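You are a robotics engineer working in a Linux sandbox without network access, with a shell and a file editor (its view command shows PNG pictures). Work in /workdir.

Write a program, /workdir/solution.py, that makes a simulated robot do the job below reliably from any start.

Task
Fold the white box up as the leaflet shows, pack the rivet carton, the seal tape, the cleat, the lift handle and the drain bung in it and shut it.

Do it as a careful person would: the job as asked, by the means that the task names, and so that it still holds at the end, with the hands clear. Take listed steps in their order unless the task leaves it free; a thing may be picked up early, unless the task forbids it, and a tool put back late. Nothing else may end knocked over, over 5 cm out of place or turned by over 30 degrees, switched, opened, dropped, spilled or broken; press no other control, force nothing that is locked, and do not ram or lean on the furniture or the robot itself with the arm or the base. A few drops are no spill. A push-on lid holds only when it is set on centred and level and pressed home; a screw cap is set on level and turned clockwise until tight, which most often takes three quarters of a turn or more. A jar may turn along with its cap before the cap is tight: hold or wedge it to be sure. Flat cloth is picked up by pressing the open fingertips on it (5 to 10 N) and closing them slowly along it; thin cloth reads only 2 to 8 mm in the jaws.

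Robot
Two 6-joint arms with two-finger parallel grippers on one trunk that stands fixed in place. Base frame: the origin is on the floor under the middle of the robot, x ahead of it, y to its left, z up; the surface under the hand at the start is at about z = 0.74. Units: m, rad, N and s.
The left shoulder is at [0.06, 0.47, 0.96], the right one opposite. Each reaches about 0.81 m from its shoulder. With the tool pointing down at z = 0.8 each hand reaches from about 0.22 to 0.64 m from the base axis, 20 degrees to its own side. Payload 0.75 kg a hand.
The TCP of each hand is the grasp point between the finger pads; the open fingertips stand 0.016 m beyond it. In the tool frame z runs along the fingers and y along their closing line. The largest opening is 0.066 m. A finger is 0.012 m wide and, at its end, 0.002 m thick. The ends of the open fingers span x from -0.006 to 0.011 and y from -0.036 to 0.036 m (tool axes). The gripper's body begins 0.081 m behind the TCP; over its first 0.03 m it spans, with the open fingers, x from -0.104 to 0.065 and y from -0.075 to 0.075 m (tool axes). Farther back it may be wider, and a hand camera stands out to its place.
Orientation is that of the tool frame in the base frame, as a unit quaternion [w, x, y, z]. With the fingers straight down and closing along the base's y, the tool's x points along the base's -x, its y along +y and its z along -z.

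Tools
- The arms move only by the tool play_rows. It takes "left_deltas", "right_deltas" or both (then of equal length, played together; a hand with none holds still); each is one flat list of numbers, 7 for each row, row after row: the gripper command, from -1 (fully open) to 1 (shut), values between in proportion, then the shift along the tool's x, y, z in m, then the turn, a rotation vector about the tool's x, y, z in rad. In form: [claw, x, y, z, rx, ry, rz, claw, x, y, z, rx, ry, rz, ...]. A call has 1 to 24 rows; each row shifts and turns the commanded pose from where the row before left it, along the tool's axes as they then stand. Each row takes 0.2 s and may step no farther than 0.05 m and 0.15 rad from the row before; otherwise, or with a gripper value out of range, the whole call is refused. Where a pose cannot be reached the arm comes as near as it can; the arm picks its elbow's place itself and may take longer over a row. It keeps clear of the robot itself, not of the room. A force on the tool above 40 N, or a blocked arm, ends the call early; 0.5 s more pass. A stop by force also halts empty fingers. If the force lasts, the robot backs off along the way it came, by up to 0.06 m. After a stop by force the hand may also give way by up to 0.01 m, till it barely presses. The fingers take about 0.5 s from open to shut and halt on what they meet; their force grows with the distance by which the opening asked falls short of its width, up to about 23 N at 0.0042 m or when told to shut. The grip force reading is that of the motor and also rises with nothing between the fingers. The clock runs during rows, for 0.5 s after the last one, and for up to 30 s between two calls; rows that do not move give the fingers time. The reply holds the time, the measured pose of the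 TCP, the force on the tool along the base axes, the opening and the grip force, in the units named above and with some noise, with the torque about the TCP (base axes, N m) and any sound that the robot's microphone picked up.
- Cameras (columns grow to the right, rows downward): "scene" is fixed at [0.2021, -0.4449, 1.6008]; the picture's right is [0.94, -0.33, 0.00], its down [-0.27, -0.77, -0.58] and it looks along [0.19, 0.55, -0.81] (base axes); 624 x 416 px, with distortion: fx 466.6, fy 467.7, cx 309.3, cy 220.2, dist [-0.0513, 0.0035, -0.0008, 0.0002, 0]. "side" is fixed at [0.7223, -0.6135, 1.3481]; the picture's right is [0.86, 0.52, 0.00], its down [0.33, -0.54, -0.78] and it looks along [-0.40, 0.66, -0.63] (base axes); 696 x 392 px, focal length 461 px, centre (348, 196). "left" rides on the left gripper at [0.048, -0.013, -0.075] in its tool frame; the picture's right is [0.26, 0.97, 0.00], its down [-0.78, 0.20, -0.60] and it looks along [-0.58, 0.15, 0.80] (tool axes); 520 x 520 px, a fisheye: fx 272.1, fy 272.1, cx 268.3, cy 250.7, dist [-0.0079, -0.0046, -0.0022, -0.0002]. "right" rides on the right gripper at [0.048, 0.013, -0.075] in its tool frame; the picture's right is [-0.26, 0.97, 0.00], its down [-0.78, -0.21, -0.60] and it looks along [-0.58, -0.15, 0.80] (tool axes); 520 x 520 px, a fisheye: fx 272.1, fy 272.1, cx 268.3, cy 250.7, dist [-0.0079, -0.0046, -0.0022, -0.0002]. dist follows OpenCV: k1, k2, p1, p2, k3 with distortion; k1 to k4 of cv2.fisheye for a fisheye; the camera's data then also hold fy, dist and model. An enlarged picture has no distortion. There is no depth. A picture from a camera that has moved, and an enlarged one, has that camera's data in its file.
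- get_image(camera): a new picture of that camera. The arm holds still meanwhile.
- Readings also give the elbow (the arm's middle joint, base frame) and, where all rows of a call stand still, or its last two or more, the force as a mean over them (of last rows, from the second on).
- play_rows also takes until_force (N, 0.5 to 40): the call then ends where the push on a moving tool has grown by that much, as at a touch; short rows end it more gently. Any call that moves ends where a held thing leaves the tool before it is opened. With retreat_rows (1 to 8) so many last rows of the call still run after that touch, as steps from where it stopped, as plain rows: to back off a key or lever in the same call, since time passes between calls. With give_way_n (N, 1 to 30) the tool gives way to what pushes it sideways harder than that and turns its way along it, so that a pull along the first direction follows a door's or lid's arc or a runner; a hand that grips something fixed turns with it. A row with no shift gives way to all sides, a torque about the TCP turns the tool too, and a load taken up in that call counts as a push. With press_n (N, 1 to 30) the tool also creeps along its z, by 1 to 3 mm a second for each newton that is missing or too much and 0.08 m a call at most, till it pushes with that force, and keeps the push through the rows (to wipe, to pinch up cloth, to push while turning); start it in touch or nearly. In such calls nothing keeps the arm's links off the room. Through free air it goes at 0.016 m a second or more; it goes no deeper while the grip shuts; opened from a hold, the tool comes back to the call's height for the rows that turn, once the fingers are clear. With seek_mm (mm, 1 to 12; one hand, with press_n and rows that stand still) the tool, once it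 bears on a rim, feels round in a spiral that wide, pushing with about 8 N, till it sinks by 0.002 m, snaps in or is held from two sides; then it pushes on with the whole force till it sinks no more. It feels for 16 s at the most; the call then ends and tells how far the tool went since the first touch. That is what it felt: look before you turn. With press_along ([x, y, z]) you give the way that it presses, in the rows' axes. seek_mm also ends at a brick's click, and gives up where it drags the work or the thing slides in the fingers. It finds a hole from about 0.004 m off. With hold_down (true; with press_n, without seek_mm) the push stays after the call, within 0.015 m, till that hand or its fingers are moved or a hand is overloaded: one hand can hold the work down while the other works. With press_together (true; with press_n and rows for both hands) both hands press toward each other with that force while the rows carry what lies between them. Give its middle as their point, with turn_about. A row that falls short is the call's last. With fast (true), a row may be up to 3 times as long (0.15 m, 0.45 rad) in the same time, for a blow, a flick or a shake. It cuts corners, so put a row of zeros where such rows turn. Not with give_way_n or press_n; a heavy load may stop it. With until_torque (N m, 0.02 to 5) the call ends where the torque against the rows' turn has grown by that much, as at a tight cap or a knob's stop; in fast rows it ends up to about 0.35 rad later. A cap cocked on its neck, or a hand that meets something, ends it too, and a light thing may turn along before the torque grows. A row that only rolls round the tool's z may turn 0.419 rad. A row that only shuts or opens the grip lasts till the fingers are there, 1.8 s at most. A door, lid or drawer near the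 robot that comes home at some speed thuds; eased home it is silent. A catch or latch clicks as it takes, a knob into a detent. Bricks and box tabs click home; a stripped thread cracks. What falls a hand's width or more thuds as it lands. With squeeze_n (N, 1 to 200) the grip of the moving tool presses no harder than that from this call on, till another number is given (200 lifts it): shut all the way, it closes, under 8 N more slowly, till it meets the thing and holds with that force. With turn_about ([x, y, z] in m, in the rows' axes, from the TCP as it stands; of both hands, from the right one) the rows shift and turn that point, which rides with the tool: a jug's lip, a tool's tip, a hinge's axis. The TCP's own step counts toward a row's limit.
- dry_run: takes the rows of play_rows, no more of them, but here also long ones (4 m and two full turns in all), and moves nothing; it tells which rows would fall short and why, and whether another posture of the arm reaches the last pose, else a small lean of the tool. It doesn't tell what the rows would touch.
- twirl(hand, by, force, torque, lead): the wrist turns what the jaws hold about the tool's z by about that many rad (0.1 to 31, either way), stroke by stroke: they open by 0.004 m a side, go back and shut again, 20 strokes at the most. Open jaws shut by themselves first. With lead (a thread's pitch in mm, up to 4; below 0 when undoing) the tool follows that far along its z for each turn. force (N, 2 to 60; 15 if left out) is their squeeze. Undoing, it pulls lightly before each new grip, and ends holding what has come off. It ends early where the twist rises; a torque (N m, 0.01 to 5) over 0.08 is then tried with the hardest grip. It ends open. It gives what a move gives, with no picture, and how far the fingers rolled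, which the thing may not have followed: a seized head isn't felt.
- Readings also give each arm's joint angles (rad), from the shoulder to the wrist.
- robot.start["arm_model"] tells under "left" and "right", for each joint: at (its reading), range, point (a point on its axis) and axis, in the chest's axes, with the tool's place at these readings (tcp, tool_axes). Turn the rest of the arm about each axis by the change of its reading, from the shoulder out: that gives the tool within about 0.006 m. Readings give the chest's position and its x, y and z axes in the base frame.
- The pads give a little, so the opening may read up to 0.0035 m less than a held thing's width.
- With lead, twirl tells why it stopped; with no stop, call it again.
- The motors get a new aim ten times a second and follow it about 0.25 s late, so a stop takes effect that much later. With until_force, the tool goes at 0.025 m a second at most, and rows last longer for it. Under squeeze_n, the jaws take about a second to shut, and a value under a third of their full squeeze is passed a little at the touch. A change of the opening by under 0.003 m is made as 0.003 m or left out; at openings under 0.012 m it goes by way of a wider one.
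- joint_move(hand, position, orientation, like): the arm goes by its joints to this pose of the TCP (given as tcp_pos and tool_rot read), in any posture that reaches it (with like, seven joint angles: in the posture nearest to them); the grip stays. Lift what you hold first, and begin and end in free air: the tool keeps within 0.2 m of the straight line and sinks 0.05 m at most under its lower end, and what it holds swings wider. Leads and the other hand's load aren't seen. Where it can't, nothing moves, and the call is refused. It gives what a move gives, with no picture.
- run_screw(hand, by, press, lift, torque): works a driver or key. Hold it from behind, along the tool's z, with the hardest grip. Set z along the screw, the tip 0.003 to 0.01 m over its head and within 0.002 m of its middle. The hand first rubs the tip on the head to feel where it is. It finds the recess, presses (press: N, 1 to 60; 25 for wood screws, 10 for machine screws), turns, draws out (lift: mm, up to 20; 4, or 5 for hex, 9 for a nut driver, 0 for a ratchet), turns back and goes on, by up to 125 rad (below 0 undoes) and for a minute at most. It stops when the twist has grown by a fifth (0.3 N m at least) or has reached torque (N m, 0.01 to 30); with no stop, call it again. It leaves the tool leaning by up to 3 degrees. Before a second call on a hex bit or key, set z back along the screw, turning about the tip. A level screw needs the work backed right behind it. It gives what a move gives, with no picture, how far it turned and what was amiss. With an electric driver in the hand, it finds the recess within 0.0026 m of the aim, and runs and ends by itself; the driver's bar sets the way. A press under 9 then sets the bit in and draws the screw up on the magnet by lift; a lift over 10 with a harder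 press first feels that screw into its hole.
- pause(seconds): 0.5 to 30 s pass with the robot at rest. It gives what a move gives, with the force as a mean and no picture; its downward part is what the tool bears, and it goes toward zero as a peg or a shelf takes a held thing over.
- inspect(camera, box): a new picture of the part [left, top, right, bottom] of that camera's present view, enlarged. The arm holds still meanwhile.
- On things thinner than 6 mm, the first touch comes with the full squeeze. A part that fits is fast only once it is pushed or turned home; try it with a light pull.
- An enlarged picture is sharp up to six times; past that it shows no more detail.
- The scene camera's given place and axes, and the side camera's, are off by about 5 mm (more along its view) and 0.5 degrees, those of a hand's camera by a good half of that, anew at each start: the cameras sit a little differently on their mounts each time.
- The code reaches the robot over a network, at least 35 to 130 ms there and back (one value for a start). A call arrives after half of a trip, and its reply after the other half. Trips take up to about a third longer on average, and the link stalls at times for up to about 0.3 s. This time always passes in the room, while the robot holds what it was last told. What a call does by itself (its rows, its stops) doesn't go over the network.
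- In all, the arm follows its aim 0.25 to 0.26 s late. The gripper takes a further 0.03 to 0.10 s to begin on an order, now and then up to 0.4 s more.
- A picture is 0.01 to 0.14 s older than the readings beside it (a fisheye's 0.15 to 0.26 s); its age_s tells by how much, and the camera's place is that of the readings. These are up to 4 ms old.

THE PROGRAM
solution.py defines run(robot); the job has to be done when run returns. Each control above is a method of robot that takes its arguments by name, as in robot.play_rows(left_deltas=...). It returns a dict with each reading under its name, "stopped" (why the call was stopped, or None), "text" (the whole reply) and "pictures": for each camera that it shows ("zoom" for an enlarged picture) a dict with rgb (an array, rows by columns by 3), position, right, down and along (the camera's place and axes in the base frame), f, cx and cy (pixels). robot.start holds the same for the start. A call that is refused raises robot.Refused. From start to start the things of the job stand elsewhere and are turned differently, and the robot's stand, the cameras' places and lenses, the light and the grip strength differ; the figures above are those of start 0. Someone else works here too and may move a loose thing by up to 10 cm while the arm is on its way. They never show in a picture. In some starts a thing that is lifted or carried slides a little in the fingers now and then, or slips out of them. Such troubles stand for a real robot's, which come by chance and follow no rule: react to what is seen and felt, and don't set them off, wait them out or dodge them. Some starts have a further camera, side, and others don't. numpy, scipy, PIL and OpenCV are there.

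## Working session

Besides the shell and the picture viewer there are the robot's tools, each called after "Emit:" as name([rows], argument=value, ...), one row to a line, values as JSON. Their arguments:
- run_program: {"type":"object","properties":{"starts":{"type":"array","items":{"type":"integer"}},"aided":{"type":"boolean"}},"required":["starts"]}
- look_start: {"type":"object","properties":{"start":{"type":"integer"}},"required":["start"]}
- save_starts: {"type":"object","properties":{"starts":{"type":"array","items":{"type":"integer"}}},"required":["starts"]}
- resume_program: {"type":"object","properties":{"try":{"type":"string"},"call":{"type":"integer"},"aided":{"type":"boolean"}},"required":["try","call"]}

Start 0 reads:
time: 0.0
left_tcp_pos: [0.3325, 0.1193, 0.9986]
left_tool_rot: [-0.008, 0.001, 1.0, 0.01]
left_ft_force: [0.5, 0.4, -0.9]
left_ft_torque: [0.0, -0.02, 0.0]
left_grip_width: 0.066
left_gripper_force: 0.0
left_joint angles: [0.909, 0.318, 0.0, 1.346, 0.002, 1.503, 0.906]
left_elbow: [0.152, 0.351, 1.226]
right_tcp_pos: [0.3755, -0.181, 0.9936]
right_tool_rot: [-0.009, -0.002, 1.0, -0.008]
right_ft_force: [-0.4, 0.5, -0.5]
right_ft_torque: [-0.01, -0.01, 0.0]
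right_grip_width: 0.066
right_gripper_force: 0.1
right_joint angles: [0.742, 0.262, 0.0, 1.445, 0.0, 1.457, 0.737]
right_elbow: [0.16, -0.3789, 1.234]
chest position: [-0.0002, 0.0002, 0.96]
chest axes: [[1.0, 0.0, 0.0], [0.0, 1.0, 0.0], [0.0, 0.0, 1.0]]
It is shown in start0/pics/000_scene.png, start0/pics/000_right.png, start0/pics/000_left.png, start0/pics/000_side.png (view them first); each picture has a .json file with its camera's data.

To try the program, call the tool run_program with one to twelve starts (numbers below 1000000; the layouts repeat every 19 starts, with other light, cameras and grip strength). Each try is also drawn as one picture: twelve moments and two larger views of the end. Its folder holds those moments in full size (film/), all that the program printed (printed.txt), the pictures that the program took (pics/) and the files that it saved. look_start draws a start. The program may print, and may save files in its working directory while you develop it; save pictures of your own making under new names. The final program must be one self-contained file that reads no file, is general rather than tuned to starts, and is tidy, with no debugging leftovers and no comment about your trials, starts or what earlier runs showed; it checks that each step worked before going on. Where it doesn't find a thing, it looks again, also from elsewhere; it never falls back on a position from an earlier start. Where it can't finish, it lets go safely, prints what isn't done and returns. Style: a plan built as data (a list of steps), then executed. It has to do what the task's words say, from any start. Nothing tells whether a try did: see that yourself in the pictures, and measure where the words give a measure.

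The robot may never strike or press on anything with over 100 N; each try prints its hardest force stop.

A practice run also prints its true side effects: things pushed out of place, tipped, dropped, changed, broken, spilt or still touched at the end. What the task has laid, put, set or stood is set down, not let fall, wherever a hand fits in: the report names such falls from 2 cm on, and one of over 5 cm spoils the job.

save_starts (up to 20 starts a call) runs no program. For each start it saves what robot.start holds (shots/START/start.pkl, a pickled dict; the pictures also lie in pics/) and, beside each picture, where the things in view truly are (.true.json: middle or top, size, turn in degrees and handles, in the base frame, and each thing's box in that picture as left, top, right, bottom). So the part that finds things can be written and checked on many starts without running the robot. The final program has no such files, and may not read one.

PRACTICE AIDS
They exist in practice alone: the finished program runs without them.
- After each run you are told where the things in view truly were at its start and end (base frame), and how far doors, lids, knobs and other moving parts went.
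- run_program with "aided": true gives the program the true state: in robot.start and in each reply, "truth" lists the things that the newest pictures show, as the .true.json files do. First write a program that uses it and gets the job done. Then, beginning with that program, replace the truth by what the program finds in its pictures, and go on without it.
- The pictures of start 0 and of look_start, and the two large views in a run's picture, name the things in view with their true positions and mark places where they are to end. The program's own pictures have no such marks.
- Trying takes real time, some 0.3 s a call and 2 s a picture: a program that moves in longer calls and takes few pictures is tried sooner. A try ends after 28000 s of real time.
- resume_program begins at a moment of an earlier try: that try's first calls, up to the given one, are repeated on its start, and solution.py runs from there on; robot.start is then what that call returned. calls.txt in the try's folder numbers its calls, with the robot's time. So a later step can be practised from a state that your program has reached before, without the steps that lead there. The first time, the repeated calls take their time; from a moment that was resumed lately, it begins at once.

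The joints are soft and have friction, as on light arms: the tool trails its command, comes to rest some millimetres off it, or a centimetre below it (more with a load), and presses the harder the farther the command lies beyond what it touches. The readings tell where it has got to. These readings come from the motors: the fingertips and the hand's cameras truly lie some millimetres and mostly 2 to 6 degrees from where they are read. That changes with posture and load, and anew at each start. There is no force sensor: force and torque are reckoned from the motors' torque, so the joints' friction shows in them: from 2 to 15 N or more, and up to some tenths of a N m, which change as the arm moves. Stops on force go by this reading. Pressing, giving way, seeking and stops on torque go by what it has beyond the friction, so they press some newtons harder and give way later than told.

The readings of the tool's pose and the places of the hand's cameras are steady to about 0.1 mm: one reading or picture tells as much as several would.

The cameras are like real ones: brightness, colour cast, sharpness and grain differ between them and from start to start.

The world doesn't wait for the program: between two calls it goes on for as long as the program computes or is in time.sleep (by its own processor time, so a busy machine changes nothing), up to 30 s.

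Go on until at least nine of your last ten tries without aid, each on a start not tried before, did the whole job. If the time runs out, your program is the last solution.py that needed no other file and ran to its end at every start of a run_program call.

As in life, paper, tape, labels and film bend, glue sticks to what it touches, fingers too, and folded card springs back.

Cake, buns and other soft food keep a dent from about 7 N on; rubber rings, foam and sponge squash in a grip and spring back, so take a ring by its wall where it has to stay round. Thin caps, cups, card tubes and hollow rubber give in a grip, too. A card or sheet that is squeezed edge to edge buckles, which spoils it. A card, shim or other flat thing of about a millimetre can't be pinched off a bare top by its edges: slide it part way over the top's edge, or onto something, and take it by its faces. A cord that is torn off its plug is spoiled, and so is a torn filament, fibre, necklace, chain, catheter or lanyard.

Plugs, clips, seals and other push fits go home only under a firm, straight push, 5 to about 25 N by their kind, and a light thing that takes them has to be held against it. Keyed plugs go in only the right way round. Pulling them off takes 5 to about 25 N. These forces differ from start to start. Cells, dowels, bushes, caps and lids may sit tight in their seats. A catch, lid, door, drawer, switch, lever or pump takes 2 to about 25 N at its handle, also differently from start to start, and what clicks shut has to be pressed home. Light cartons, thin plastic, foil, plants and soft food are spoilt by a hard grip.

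```bash
cd /workdir; ls -laR . | head -50; for f in start0/pics/*.json; do echo $f; cat $f; echo; done; nproc; free -g; python3 -c "import cv2,scipy,numpy;print(cv2.__version__,scipy.__version__,numpy.__version__)"
```

```text
.:
total 16
drwxr-xr-x  4 agent agent 4096 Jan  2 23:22 .
drwxr-xr-x 22 root  root  4096 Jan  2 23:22 ..
drwxr-xr-x  2 agent agent 4096 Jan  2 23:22 pics
drwxr-xr-x  3 agent agent 4096 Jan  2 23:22 start0

./pics:
total 8
drwxr-xr-x 2 agent agent 4096 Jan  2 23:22 .
drwxr-xr-x 4 agent agent 4096 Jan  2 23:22 ..

./start0:
total 12
drwxr-xr-x 3 agent agent 4096 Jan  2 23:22 .
drwxr-xr-x 4 agent agent 4096 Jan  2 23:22 ..
drwxr-xr-x 2 agent agent 4096 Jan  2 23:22 pics

./start0/pics:
total 1544
drwxr-xr-x 2 agent agent   4096 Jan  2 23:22 .
drwxr-xr-x 3 agent agent   4096 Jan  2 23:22 ..
-rw-r--r-- 1 agent agent    275 Jan  1  1970 000_left.json
-rw-r--r-- 1 agent agent 367082 Jan  1  1970 000_left.png
-rw-r--r-- 1 agent agent    277 Jan  1  1970 000_right.json
-rw-r--r-- 1 agent agent 397596 Jan  1  1970 000_right.png
-rw-r--r-- 1 agent agent    275 Jan  1  1970 000_scene.json
-rw-r--r-- 1 agent agent 392309 Jan  1  1970 000_scene.png
-rw-r--r-- 1 agent agent    197 Jan  1  1970 000_side.json
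-rw-r--r-- 1 agent agent 392706 Jan  1  1970 000_side.png
start0/pics/000_left.json
{"position": [0.2855, 0.1042, 1.0733], "right": [-0.253, 0.9672, 0.0227], "down": [0.7859, 0.1918, 0.5877], "along": [0.5641, 0.1666, -0.8087], "f": 272.1, "cx": 268.3, "cy": 250.7, "fy": 272.1, "dist": [-0.0079, -0.0046, -0.0022, -0.0002], "model": "fisheye", "age_s": 0.24}
start0/pics/000_right.json
{"position": [0.3286, -0.167, 1.0688], "right": [0.2523, 0.9675, -0.02], "down": [0.7874, -0.1933, 0.5853], "along": [0.5625, -0.1634, -0.8105], "f": 272.1, "cx": 268.3, "cy": 250.7, "fy": 272.1, "dist": [-0.0079, -0.0046, -0.0022, -0.0002], "model": "fisheye", "age_s": 0.168}
start0/pics/000_scene.json
{"position": [0.2021, -0.4449, 1.6008], "right": [0.9435, -0.3314, 0.0], "down": [-0.2698, -0.768, -0.5809], "along": [0.1925, 0.548, -0.814], "f": 466.6, "cx": 309.3, "cy": 220.2, "fy": 467.7, "dist": [-0.0513, 0.0035, -0.0008, 0.0002, 0], "model": "radial", "age_s": 0.075}
start0/pics/000_side.json
{"position": [0.7223, -0.6135, 1.3481], "right": [0.8552, 0.5182, 0.0], "down": [0.3271, -0.5398, -0.7756], "along": [-0.402, 0.6633, -0.6312], "f": 461.0, "cx": 348.0, "cy": 196.0, "age_s": 0.122}
2
               total        used        free      shared  buff/cache   available
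Mem:               3           0           3           0           0           3
Swap:              0           0           0
4.12.0 1.16.1 2.3.5
```

View /workdir/start0/pics/000_scene.png

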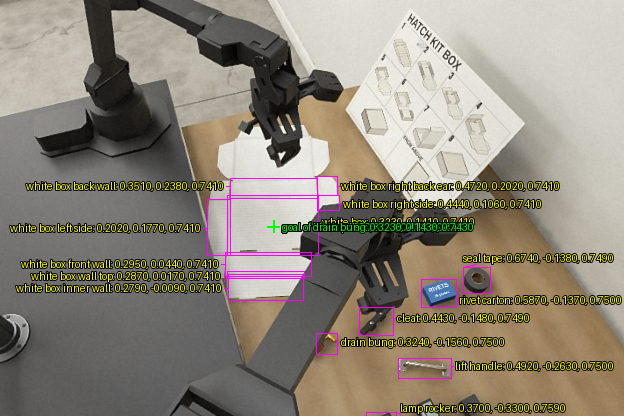

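View /workdir/start0/pics/000_right.png

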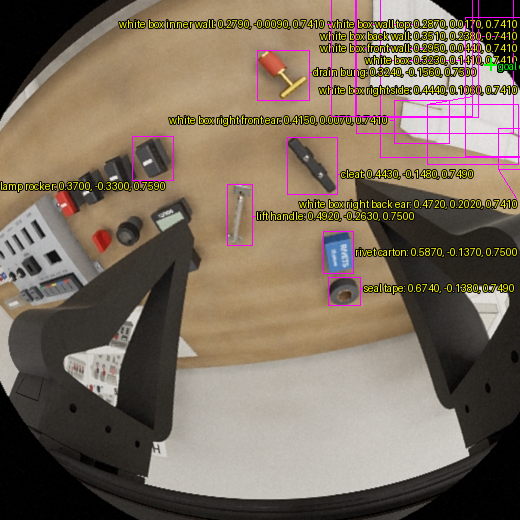

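View /workdir/start0/pics/000_left.png

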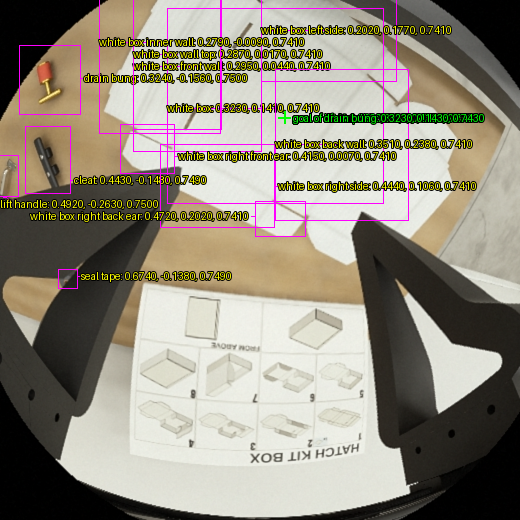

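View /workdir/start0/pics/000_side.png

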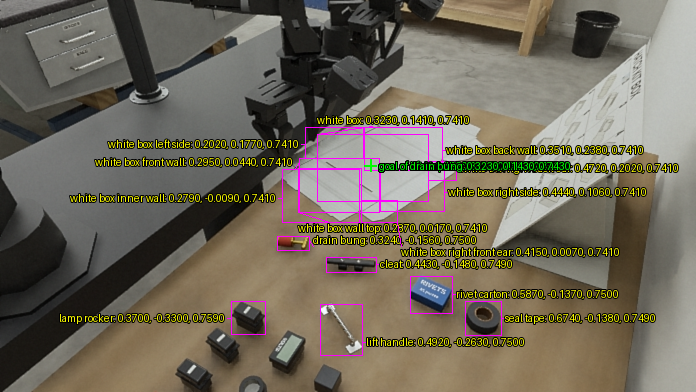

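Emit:
save_starts(starts=[0,1,2,3,4,5,6,7,8,9,10,11,12,13,14,15,16,17,18])

```text
shots/0: start.pkl, pics/000_scene.true.json, pics/000_right.true.json, pics/000_left.true.json, pics/000_side.true.json
shots/1: start.pkl, pics/000_scene.true.json, pics/000_right.true.json, pics/000_left.true.json, pics/000_side.true.json
shots/2: start.pkl, pics/000_scene.true.json, pics/000_right.true.json, pics/000_left.true.json, pics/000_side.true.json
shots/3: start.pkl, pics/000_scene.true.json, pics/000_right.true.json, pics/000_left.true.json, pics/000_side.true.json
shots/4: start.pkl, pics/000_scene.true.json, pics/000_right.true.json, pics/000_left.true.json, pics/000_side.true.json
shots/5: start.pkl, pics/000_scene.true.json, pics/000_right.true.json, pics/000_left.true.json, pics/000_side.true.json
shots/6: start.pkl, pics/000_scene.true.json, pics/000_right.true.json, pics/000_left.true.json, pics/000_side.true.json
shots/7: start.pkl, pics/000_scene.true.json, pics/000_right.true.json, pics/000_left.true.json, pics/000_side.true.json
shots/8: start.pkl, pics/000_scene.true.json, pics/000_right.true.json, pics/000_left.true.json, pics/000_side.true.json
shots/9: start.pkl, pics/000_scene.true.json, pics/000_right.true.json, pics/000_left.true.json, pics/000_side.true.json
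shots/10: start.pkl, pics/000_scene.true.json, pics/000_right.true.json, pics/000_left.true.json, pics/000_side.true.json
shots/11: start.pkl, pics/000_scene.true.json, pics/000_right.true.json, pics/000_left.true.json, pics/000_side.true.json
shots/12: start.pkl, pics/000_scene.true.json, pics/000_right.true.json, pics/000_left.true.json, pics/000_side.true.json
shots/13: start.pkl, pics/000_scene.true.json, pics/000_right.true.json, pics/000_left.true.json, pics/000_side.true.json
shots/14: start.pkl, pics/000_scene.true.json, pics/000_right.true.json, pics/000_left.true.json, pics/000_side.true.json
shots/15: start.pkl, pics/000_scene.true.json, pics/000_right.true.json, pics/000_left.true.json, pics/000_side.true.json
shots/16: start.pkl, pics/000_scene.true.json, pics/000_right.true.json, pics/000_left.true.json, pics/000_side.true.json
shots/17: start.pkl, pics/000_scene.true.json, pics/000_right.true.json, pics/000_left.true.json, pics/000_side.true.json
shots/18: start.pkl, pics/000_scene.true.json, pics/000_right.true.json, pics/000_left.true.json, pics/000_side.true.json
```

```bash
cd /workdir; ls -R shots/0; cat shots/0/pics/000_scene.true.json; echo; python3 -c "
import pickle
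s=pickle.load(open('shots/0/start.pkl','rb'))
for k,v in s.items():
    if k=='pictures':
        for c,p in v.items(): print(c,{a:(b if a!='rgb' else b.shape) for a,b in p.items()})
    else: print(k,v)
"
```

```text
shots/0:
pics
start.pkl

shots/0/pics:
000_left.json
000_left.png
000_left.true.json
000_right.json
000_right.png
000_right.true.json
000_scene.json
000_scene.png
000_scene.true.json
000_side.json
000_side.png
000_side.true.json
{"time_s": 0.0, "things": [{"name": "white box", "centre": [0.323, 0.141, 0.741], "size": [0.203, 0.153, 0.003], "yaw": -16.0, "tilt": 0, "foot_top_z": [0.74, 0.743], "box": [227, 195, 318, 255]}, {"name": "rivet carton", "centre": [0.587, -0.137, 0.75], "size": [0.056, 0.038, 0.02], "yaw": -1.0, "tilt": 0, "foot_top_z": [0.74, 0.76], "box": [421, 279, 456, 307]}, {"name": "white box inside", "top": [0.323, 0.143, 0.743], "size": [0.176, 0.116], "yaw": -16.0}, {"name": "seal tape", "centre": [0.674, -0.138, 0.749], "size": [0.05, 0.05, 0.019], "yaw": 147.0, "tilt": 0, "foot_top_z": [0.74, 0.759], "box": [463, 267, 490, 293]}, {"name": "cleat", "centre": [0.443, -0.148, 0.749], "size": [0.086, 0.018, 0.019], "yaw": -155.0, "tilt": 0, "foot_top_z": [0.74, 0.759], "box": [359, 307, 393, 335]}, {"name": "lift handle", "centre": [0.492, -0.263, 0.75], "size": [0.094, 0.022, 0.022], "yaw": 152.0, "tilt": 0, "foot_top_z": [0.739, 0.761], "box": [398, 358, 451, 378]}, {"name": "drain bung", "centre": [0.324, -0.156, 0.75], "size": [0.054, 0.038, 0.02], "yaw": 24.0, "tilt": 11, "foot_top_z": [0.736, 0.763], "box": [316, 333, 337, 354]}, {"name": "white box front wall", "centre": [0.295, 0.044, 0.741], "moves": "turns", "axis": [-0.96, 0.28, 0.0], "pivot": [0.301, 0.068, 0.741], "now": -0.0, "shut_open": [90.0, 0.0], "box": [225, 252, 311, 276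]}, {"name": "lamp rocker", "centre": [0.37, -0.33, 0.759], "size": [0.025, 0.046, 0.039], "yaw": -87.0, "tilt": 0, "foot_top_z": [0.74, 0.779], "box": [366, 412, 396, 437]}, {"name": "white box right side", "centre": [0.444, 0.106, 0.741], "moves": "turns", "axis": [-0.28, -0.96, 0.0], "pivot": [0.42, 0.113, 0.741], "now": 0.0, "shut_open": [90.0, 0.0], "box": [317, 195, 339, 210]}, {"name": "white box back wall", "centre": [0.351, 0.238, 0.741], "moves": "turns", "axis": [0.96, -0.28, 0.0], "pivot": [0.344, 0.215, 0.741], "now": -0.0, "shut_open": [90.0, 0.0], "box": [230, 178, 317, 198]}, {"name": "white box wall top", "centre": [0.287, 0.017, 0.741], "moves": "turns", "axis": [-0.96, 0.28, 0.0], "pivot": [0.288, 0.021, 0.741], "now": -0.0, "shut_open": [90.0, 0.0], "box": [227, 271, 304, 278]}, {"name": "white box right front ear", "centre": [0.415, 0.007, 0.741], "handles": [[0.405, -0.013, 0.741]], "moves": "turns", "axis": [-0.96, 0.28, 0.0], "pivot": [0.424, 0.035, 0.741], "now": -0.0, "shut_open": [90.0, 0.0]}, {"name": "white box left side", "centre": [0.202, 0.177, 0.741], "moves": "turns", "axis": [0.28, 0.96, 0.0], "pivot": [0.225, 0.17, 0.741], "now": 0.0, "shut_open": [90.0, 0.0], "box": [207, 199, 230, 255]}, {"name": "white box inner wall", "centre": [0.279, -0.009, 0.741], "handles": [[0.274, -0.025, 0.741]], "moves": "turns", "axis": [-0.96, 0.28, 0.0], "pivot": [0.286, 0.014, 0.741], "now": -0.0, "shut_open": [90.0, 0.0], "box": [228, 274, 303, 300]}, {"name": "white box right back ear", "centre": [0.472, 0.202, 0.741], "handles": [[0.474, 0.224, 0.741]], "moves": "turns", "axis": [0.96, -0.28, 0.0], "pivot": [0.465, 0.176, 0.741], "now": 0.0, "shut_open": [90.0, 0.0], "box": [317, 176, 337, 195]}]}
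stopped None
text time: 0.0
left_tcp_pos: [0.3325, 0.1193, 0.9986]
left_tool_rot: [-0.008, 0.001, 1.0, 0.01]
left_ft_force: [0.5, 0.4, -0.9]
left_ft_torque: [0.0, -0.02, 0.0]
left_grip_width: 0.066
left_gripper_force: 0.0
left_joint angles: [0.909, 0.318, 0.0, 1.346, 0.002, 1.503, 0.906]
left_elbow: [0.152, 0.351, 1.226]
right_tcp_pos: [0.3755, -0.181, 0.9936]
right_tool_rot: [-0.009, -0.002, 1.0, -0.008]
right_ft_force: [-0.4, 0.5, -0.5]
right_ft_torque: [-0.01, -0.01, 0.0]
right_grip_width: 0.066
right_gripper_force: 0.1
right_joint angles: [0.742, 0.262, 0.0, 1.445, 0.0, 1.457, 0.737]
right_elbow: [0.16, -0.3789, 1.234]
chest position: [-0.0002, 0.0002, 0.96]
chest axes: [[1.0, 0.0, 0.0], [0.0, 1.0, 0.0], [0.0, 0.0, 1.0]]
time 0.0
left_tcp_pos [0.3325, 0.1193, 0.9986]
left_tool_rot [-0.008, 0.001, 1.0, 0.01]
left_ft_force [0.5, 0.4, -0.9]
left_ft_torque [0.0, -0.02, 0.0]
left_grip_width 0.066
left_gripper_force 0.0
left_joint angles [0.909, 0.318, 0.0, 1.346, 0.002, 1.503, 0.906]
left_elbow [0.152, 0.351, 1.226]
right_tcp_pos [0.3755, -0.181, 0.9936]
right_tool_rot [-0.009, -0.002, 1.0, -0.008]
right_ft_force [-0.4, 0.5, -0.5]
right_ft_torque [-0.01, -0.01, 0.0]
right_grip_width 0.066
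right_gripper_force 0.1
right_joint angles [0.742, 0.262, 0.0, 1.445, 0.0, 1.457, 0.737]
right_elbow [0.16, -0.3789, 1.234]
chest position [-0.0002, 0.0002, 0.96]
chest axes [[1.0, 0.0, 0.0], [0.0, 1.0, 0.0], [0.0, 0.0, 1.0]]
scene {'position': array([ 0.2021, -0.4449,  1.6008]), 'right': array([ 0.9435, -0.3314,  0.    ]), 'down': array([-0.2698, -0.768 , -0.5809]), 'along': array([ 0.1925,  0.548 , -0.814 ]), 'f': 466.6, 'cx': 309.3, 'cy': 220.2, 'fy': 467.7, 'dist': array([-0.0513,  0.0035, -0.0008,  0.0002,  0.    ]), 'model': 'radial', 'age_s': 0.075, 'rgb': (416, 624, 3)}
right {'position': array([ 0.3286, -0.167 ,  1.0688]), 'right': array([ 0.2523,  0.9675, -0.02  ]), 'down': array([ 0.7874, -0.1933,  0.5853]), 'along': array([ 0.5625, -0.1634, -0.8105]), 'f': 272.1, 'cx': 268.3, 'cy': 250.7, 'fy': 272.1, 'dist': array([-0.0079, -0.0046, -0.0022, -0.0002]), 'model': 'fisheye', 'age_s': 0.168, 'rgb': (520, 520, 3)}
left {'position': array([0.2855, 0.1042, 1.0733]), 'right': array([-0.253 ,  0.9672,  0.0227]), 'down': array([0.7859, 0.1918, 0.5877]), 'along': array([ 0.5641,  0.1666, -0.8087]), 'f': 272.1, 'cx': 268.3, 'cy': 250.7, 'fy': 272.1, 'dist': array([-0.0079, -0.0046, -0.0022, -0.0002]), 'model': 'fisheye', 'age_s': 0.24, 'rgb': (520, 520, 3)}
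side {'position': array([ 0.7223, -0.6135,  1.3481]), 'right': array([0.8552, 0.5182, 0.    ]), 'down': array([ 0.3271, -0.5398, -0.7756]), 'along': array([-0.402 ,  0.6633, -0.6312]), 'f': 461.0, 'cx': 348.0, 'cy': 196.0, 'age_s': 0.122, 'rgb': (392, 696, 3)}
arm_model {'left': {'at': [0.90984, 0.31852, 0.0, 1.34582, 0.00087, 1.50203, 0.90617], 'range': [[-3.05433, 3.05433], [-1.81514, 1.22173], [0.0, 0.0], [0.03491, 3.10669], [-3.05433, 3.05433], [-1.8326, 2.19911], [-3.05433, 3.05433]], 'point': [[0.06, 0.47, -0.048], [0.06, 0.47, 0.0], [0.06, 0.47, 0.0], [0.1524, 0.3512, 0.2663], [0.2746, 0.194, 0.2476], [0.3358, 0.1154, 0.2383], [0.3341, 0.1174, 0.1336]], 'axis': [[0.0, 0.0, -1.0], [0.7894, 0.6139, 0.0], [0.0, 0.0, 0.0], [0.7894, 0.6139, 0.0], [-0.6112, 0.7859, 0.0934], [0.7893, 0.614, -0.0009], [0.0159, -0.019, 0.9997]], 'slides': [False, False, False, False, False, False, False], 'tcp': [0.3327, 0.1192, 0.0386], 'tool_axes': [[-0.9999, 0.0026, 0.0152], [0.0028, 0.9998, 0.019], [-0.0151, 0.019, -0.9997]]}, 'right': {'at': [0.74159, 0.26232, 0.0, 1.44531, 0.0007, 1.4577, 0.73688], 'range': [[-3.05433, 3.05433], [-1.81514, 1.22173], [0.0, 0.0], [0.03491, 3.10669], [-3.05433, 3.05433], [-1.8326, 2.19911], [-3.05433, 3.05433]], 'point': [[0.06, -0.47, -0.0481], [0.06, -0.47, 0.0], [0.06, -0.47, 0.0], [0.1598, -0.3786, 0.2743], [0.3059, -0.2448, 0.247], [0.379, -0.1779, 0.2333], [0.3771, -0.1795, 0.1286]], 'axis': [[0.0, 0.0, 1.0], [-0.6754, 0.7374, 0.0], [0.0, 0.0, 0.0], [-0.6754, 0.7374, 0.0], [0.7305, 0.6691, -0.1365], [-0.6753, 0.7375, 0.0007], [-0.018, -0.0156, -0.9997]], 'slides': [False, False, False, False, False, False, False], 'tcp': [0.3754, -0.181, 0.0336], 'tool_axes': [[-0.9998, -0.0036, 0.0173], [-0.0038, 0.9999, -0.0155], [-0.0172, -0.0156, -0.9997]]}}
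```

```bash
cd /workdir; python3 -c "
import pickle, numpy as np, cv2
ims=[]
for i in range(19):
    s=pickle.load(open(f'shots/{i}/start.pkl','rb'))
    im=s['pictures']['scene']['rgb'][:,:,::-1].copy()
    cv2.putText(im,str(i),(5,30),0,1,(0,0,255),2)
    ims.append(im); print(i,list(s['pictures']), s['pictures']['scene']['position'], s['pictures'].get('side',{}).get('position'))
ims.append(ims[0]*0)
cv2.imwrite('pics/all_a.png',np.vstack([np.hstack(ims[r*3:r*3+3]) for r in range(3)]))
cv2.imwrite('pics/all_b.png',np.vstack([np.hstack(ims[9+r*3:9+r*3+3]) for r in range(3)]))
"
```

```text
0 ['scene', 'right', 'left', 'side'] [ 0.2021 -0.4449  1.6008] [ 0.7223 -0.6135  1.3481]
1 ['scene', 'right', 'left', 'side'] [0.2166 0.8253 1.4264] [0.1117 1.4323 1.8542]
2 ['scene', 'right', 'left', 'side'] [-0.0206 -0.4518  1.5063] [0.5719 0.68   1.5061]
3 ['scene', 'right', 'left', 'side'] [0.2397 0.8188 1.455 ] [0.6902 1.4757 1.7675]
4 ['scene', 'right', 'left', 'side'] [0.2165 0.874  1.3718] [-0.4324  1.2392  1.7704]
5 ['scene', 'right', 'left', 'side'] [0.1711 0.6361 1.5629] [ 0.186  -0.5057  1.5629]
6 ['scene', 'right', 'left', 'side'] [0.1863 0.6837 1.481 ] [0.5237 1.3638 1.8491]
7 ['scene', 'right', 'left', 'side'] [0.2272 0.8055 1.4876] [0.5908 1.2004 2.1458]
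8 ['scene', 'right', 'left', 'side'] [0.2985 0.7577 1.3371] [ 0.0771 -0.4658  1.5333]
9 ['scene', 'right', 'left', 'side'] [0.151  0.8846 1.439 ] [-0.0199  1.4566  1.8928]
10 ['scene', 'right', 'left', 'side'] [ 0.1571 -0.436   1.5778] [0.5837 0.7122 1.6231]
11 ['scene', 'right', 'left', 'side'] [-0.2799 -0.6722  1.5744] [ 0.6744 -0.8718  1.5741]
12 ['scene', 'right', 'left', 'side'] [0.2665 0.752  1.5712] [-0.2373 -0.8891  2.1008]
13 ['scene', 'right', 'left', 'side'] [0.5048 0.7684 1.4326] [-0.0863 -0.5251  1.4327]
14 ['scene', 'right', 'left', 'side'] [0.0952 0.8094 1.4665] [-0.1748  1.3276  1.9368]
15 ['scene', 'right', 'left', 'side'] [0.7234 0.8543 1.4022] [-0.0132  0.9615  1.28  ]
16 ['scene', 'right', 'left', 'side'] [-0.1576 -0.4941  1.3542] [0.3023 0.8999 1.3549]
17 ['scene', 'right', 'left', 'side'] [0.5106 0.6339 1.6729] [ 0.1631 -0.4128  1.6728]
18 ['scene', 'right', 'left', 'side'] [0.2806 0.8047 1.5651] [ 0.1019 -0.4586  1.5651]
```

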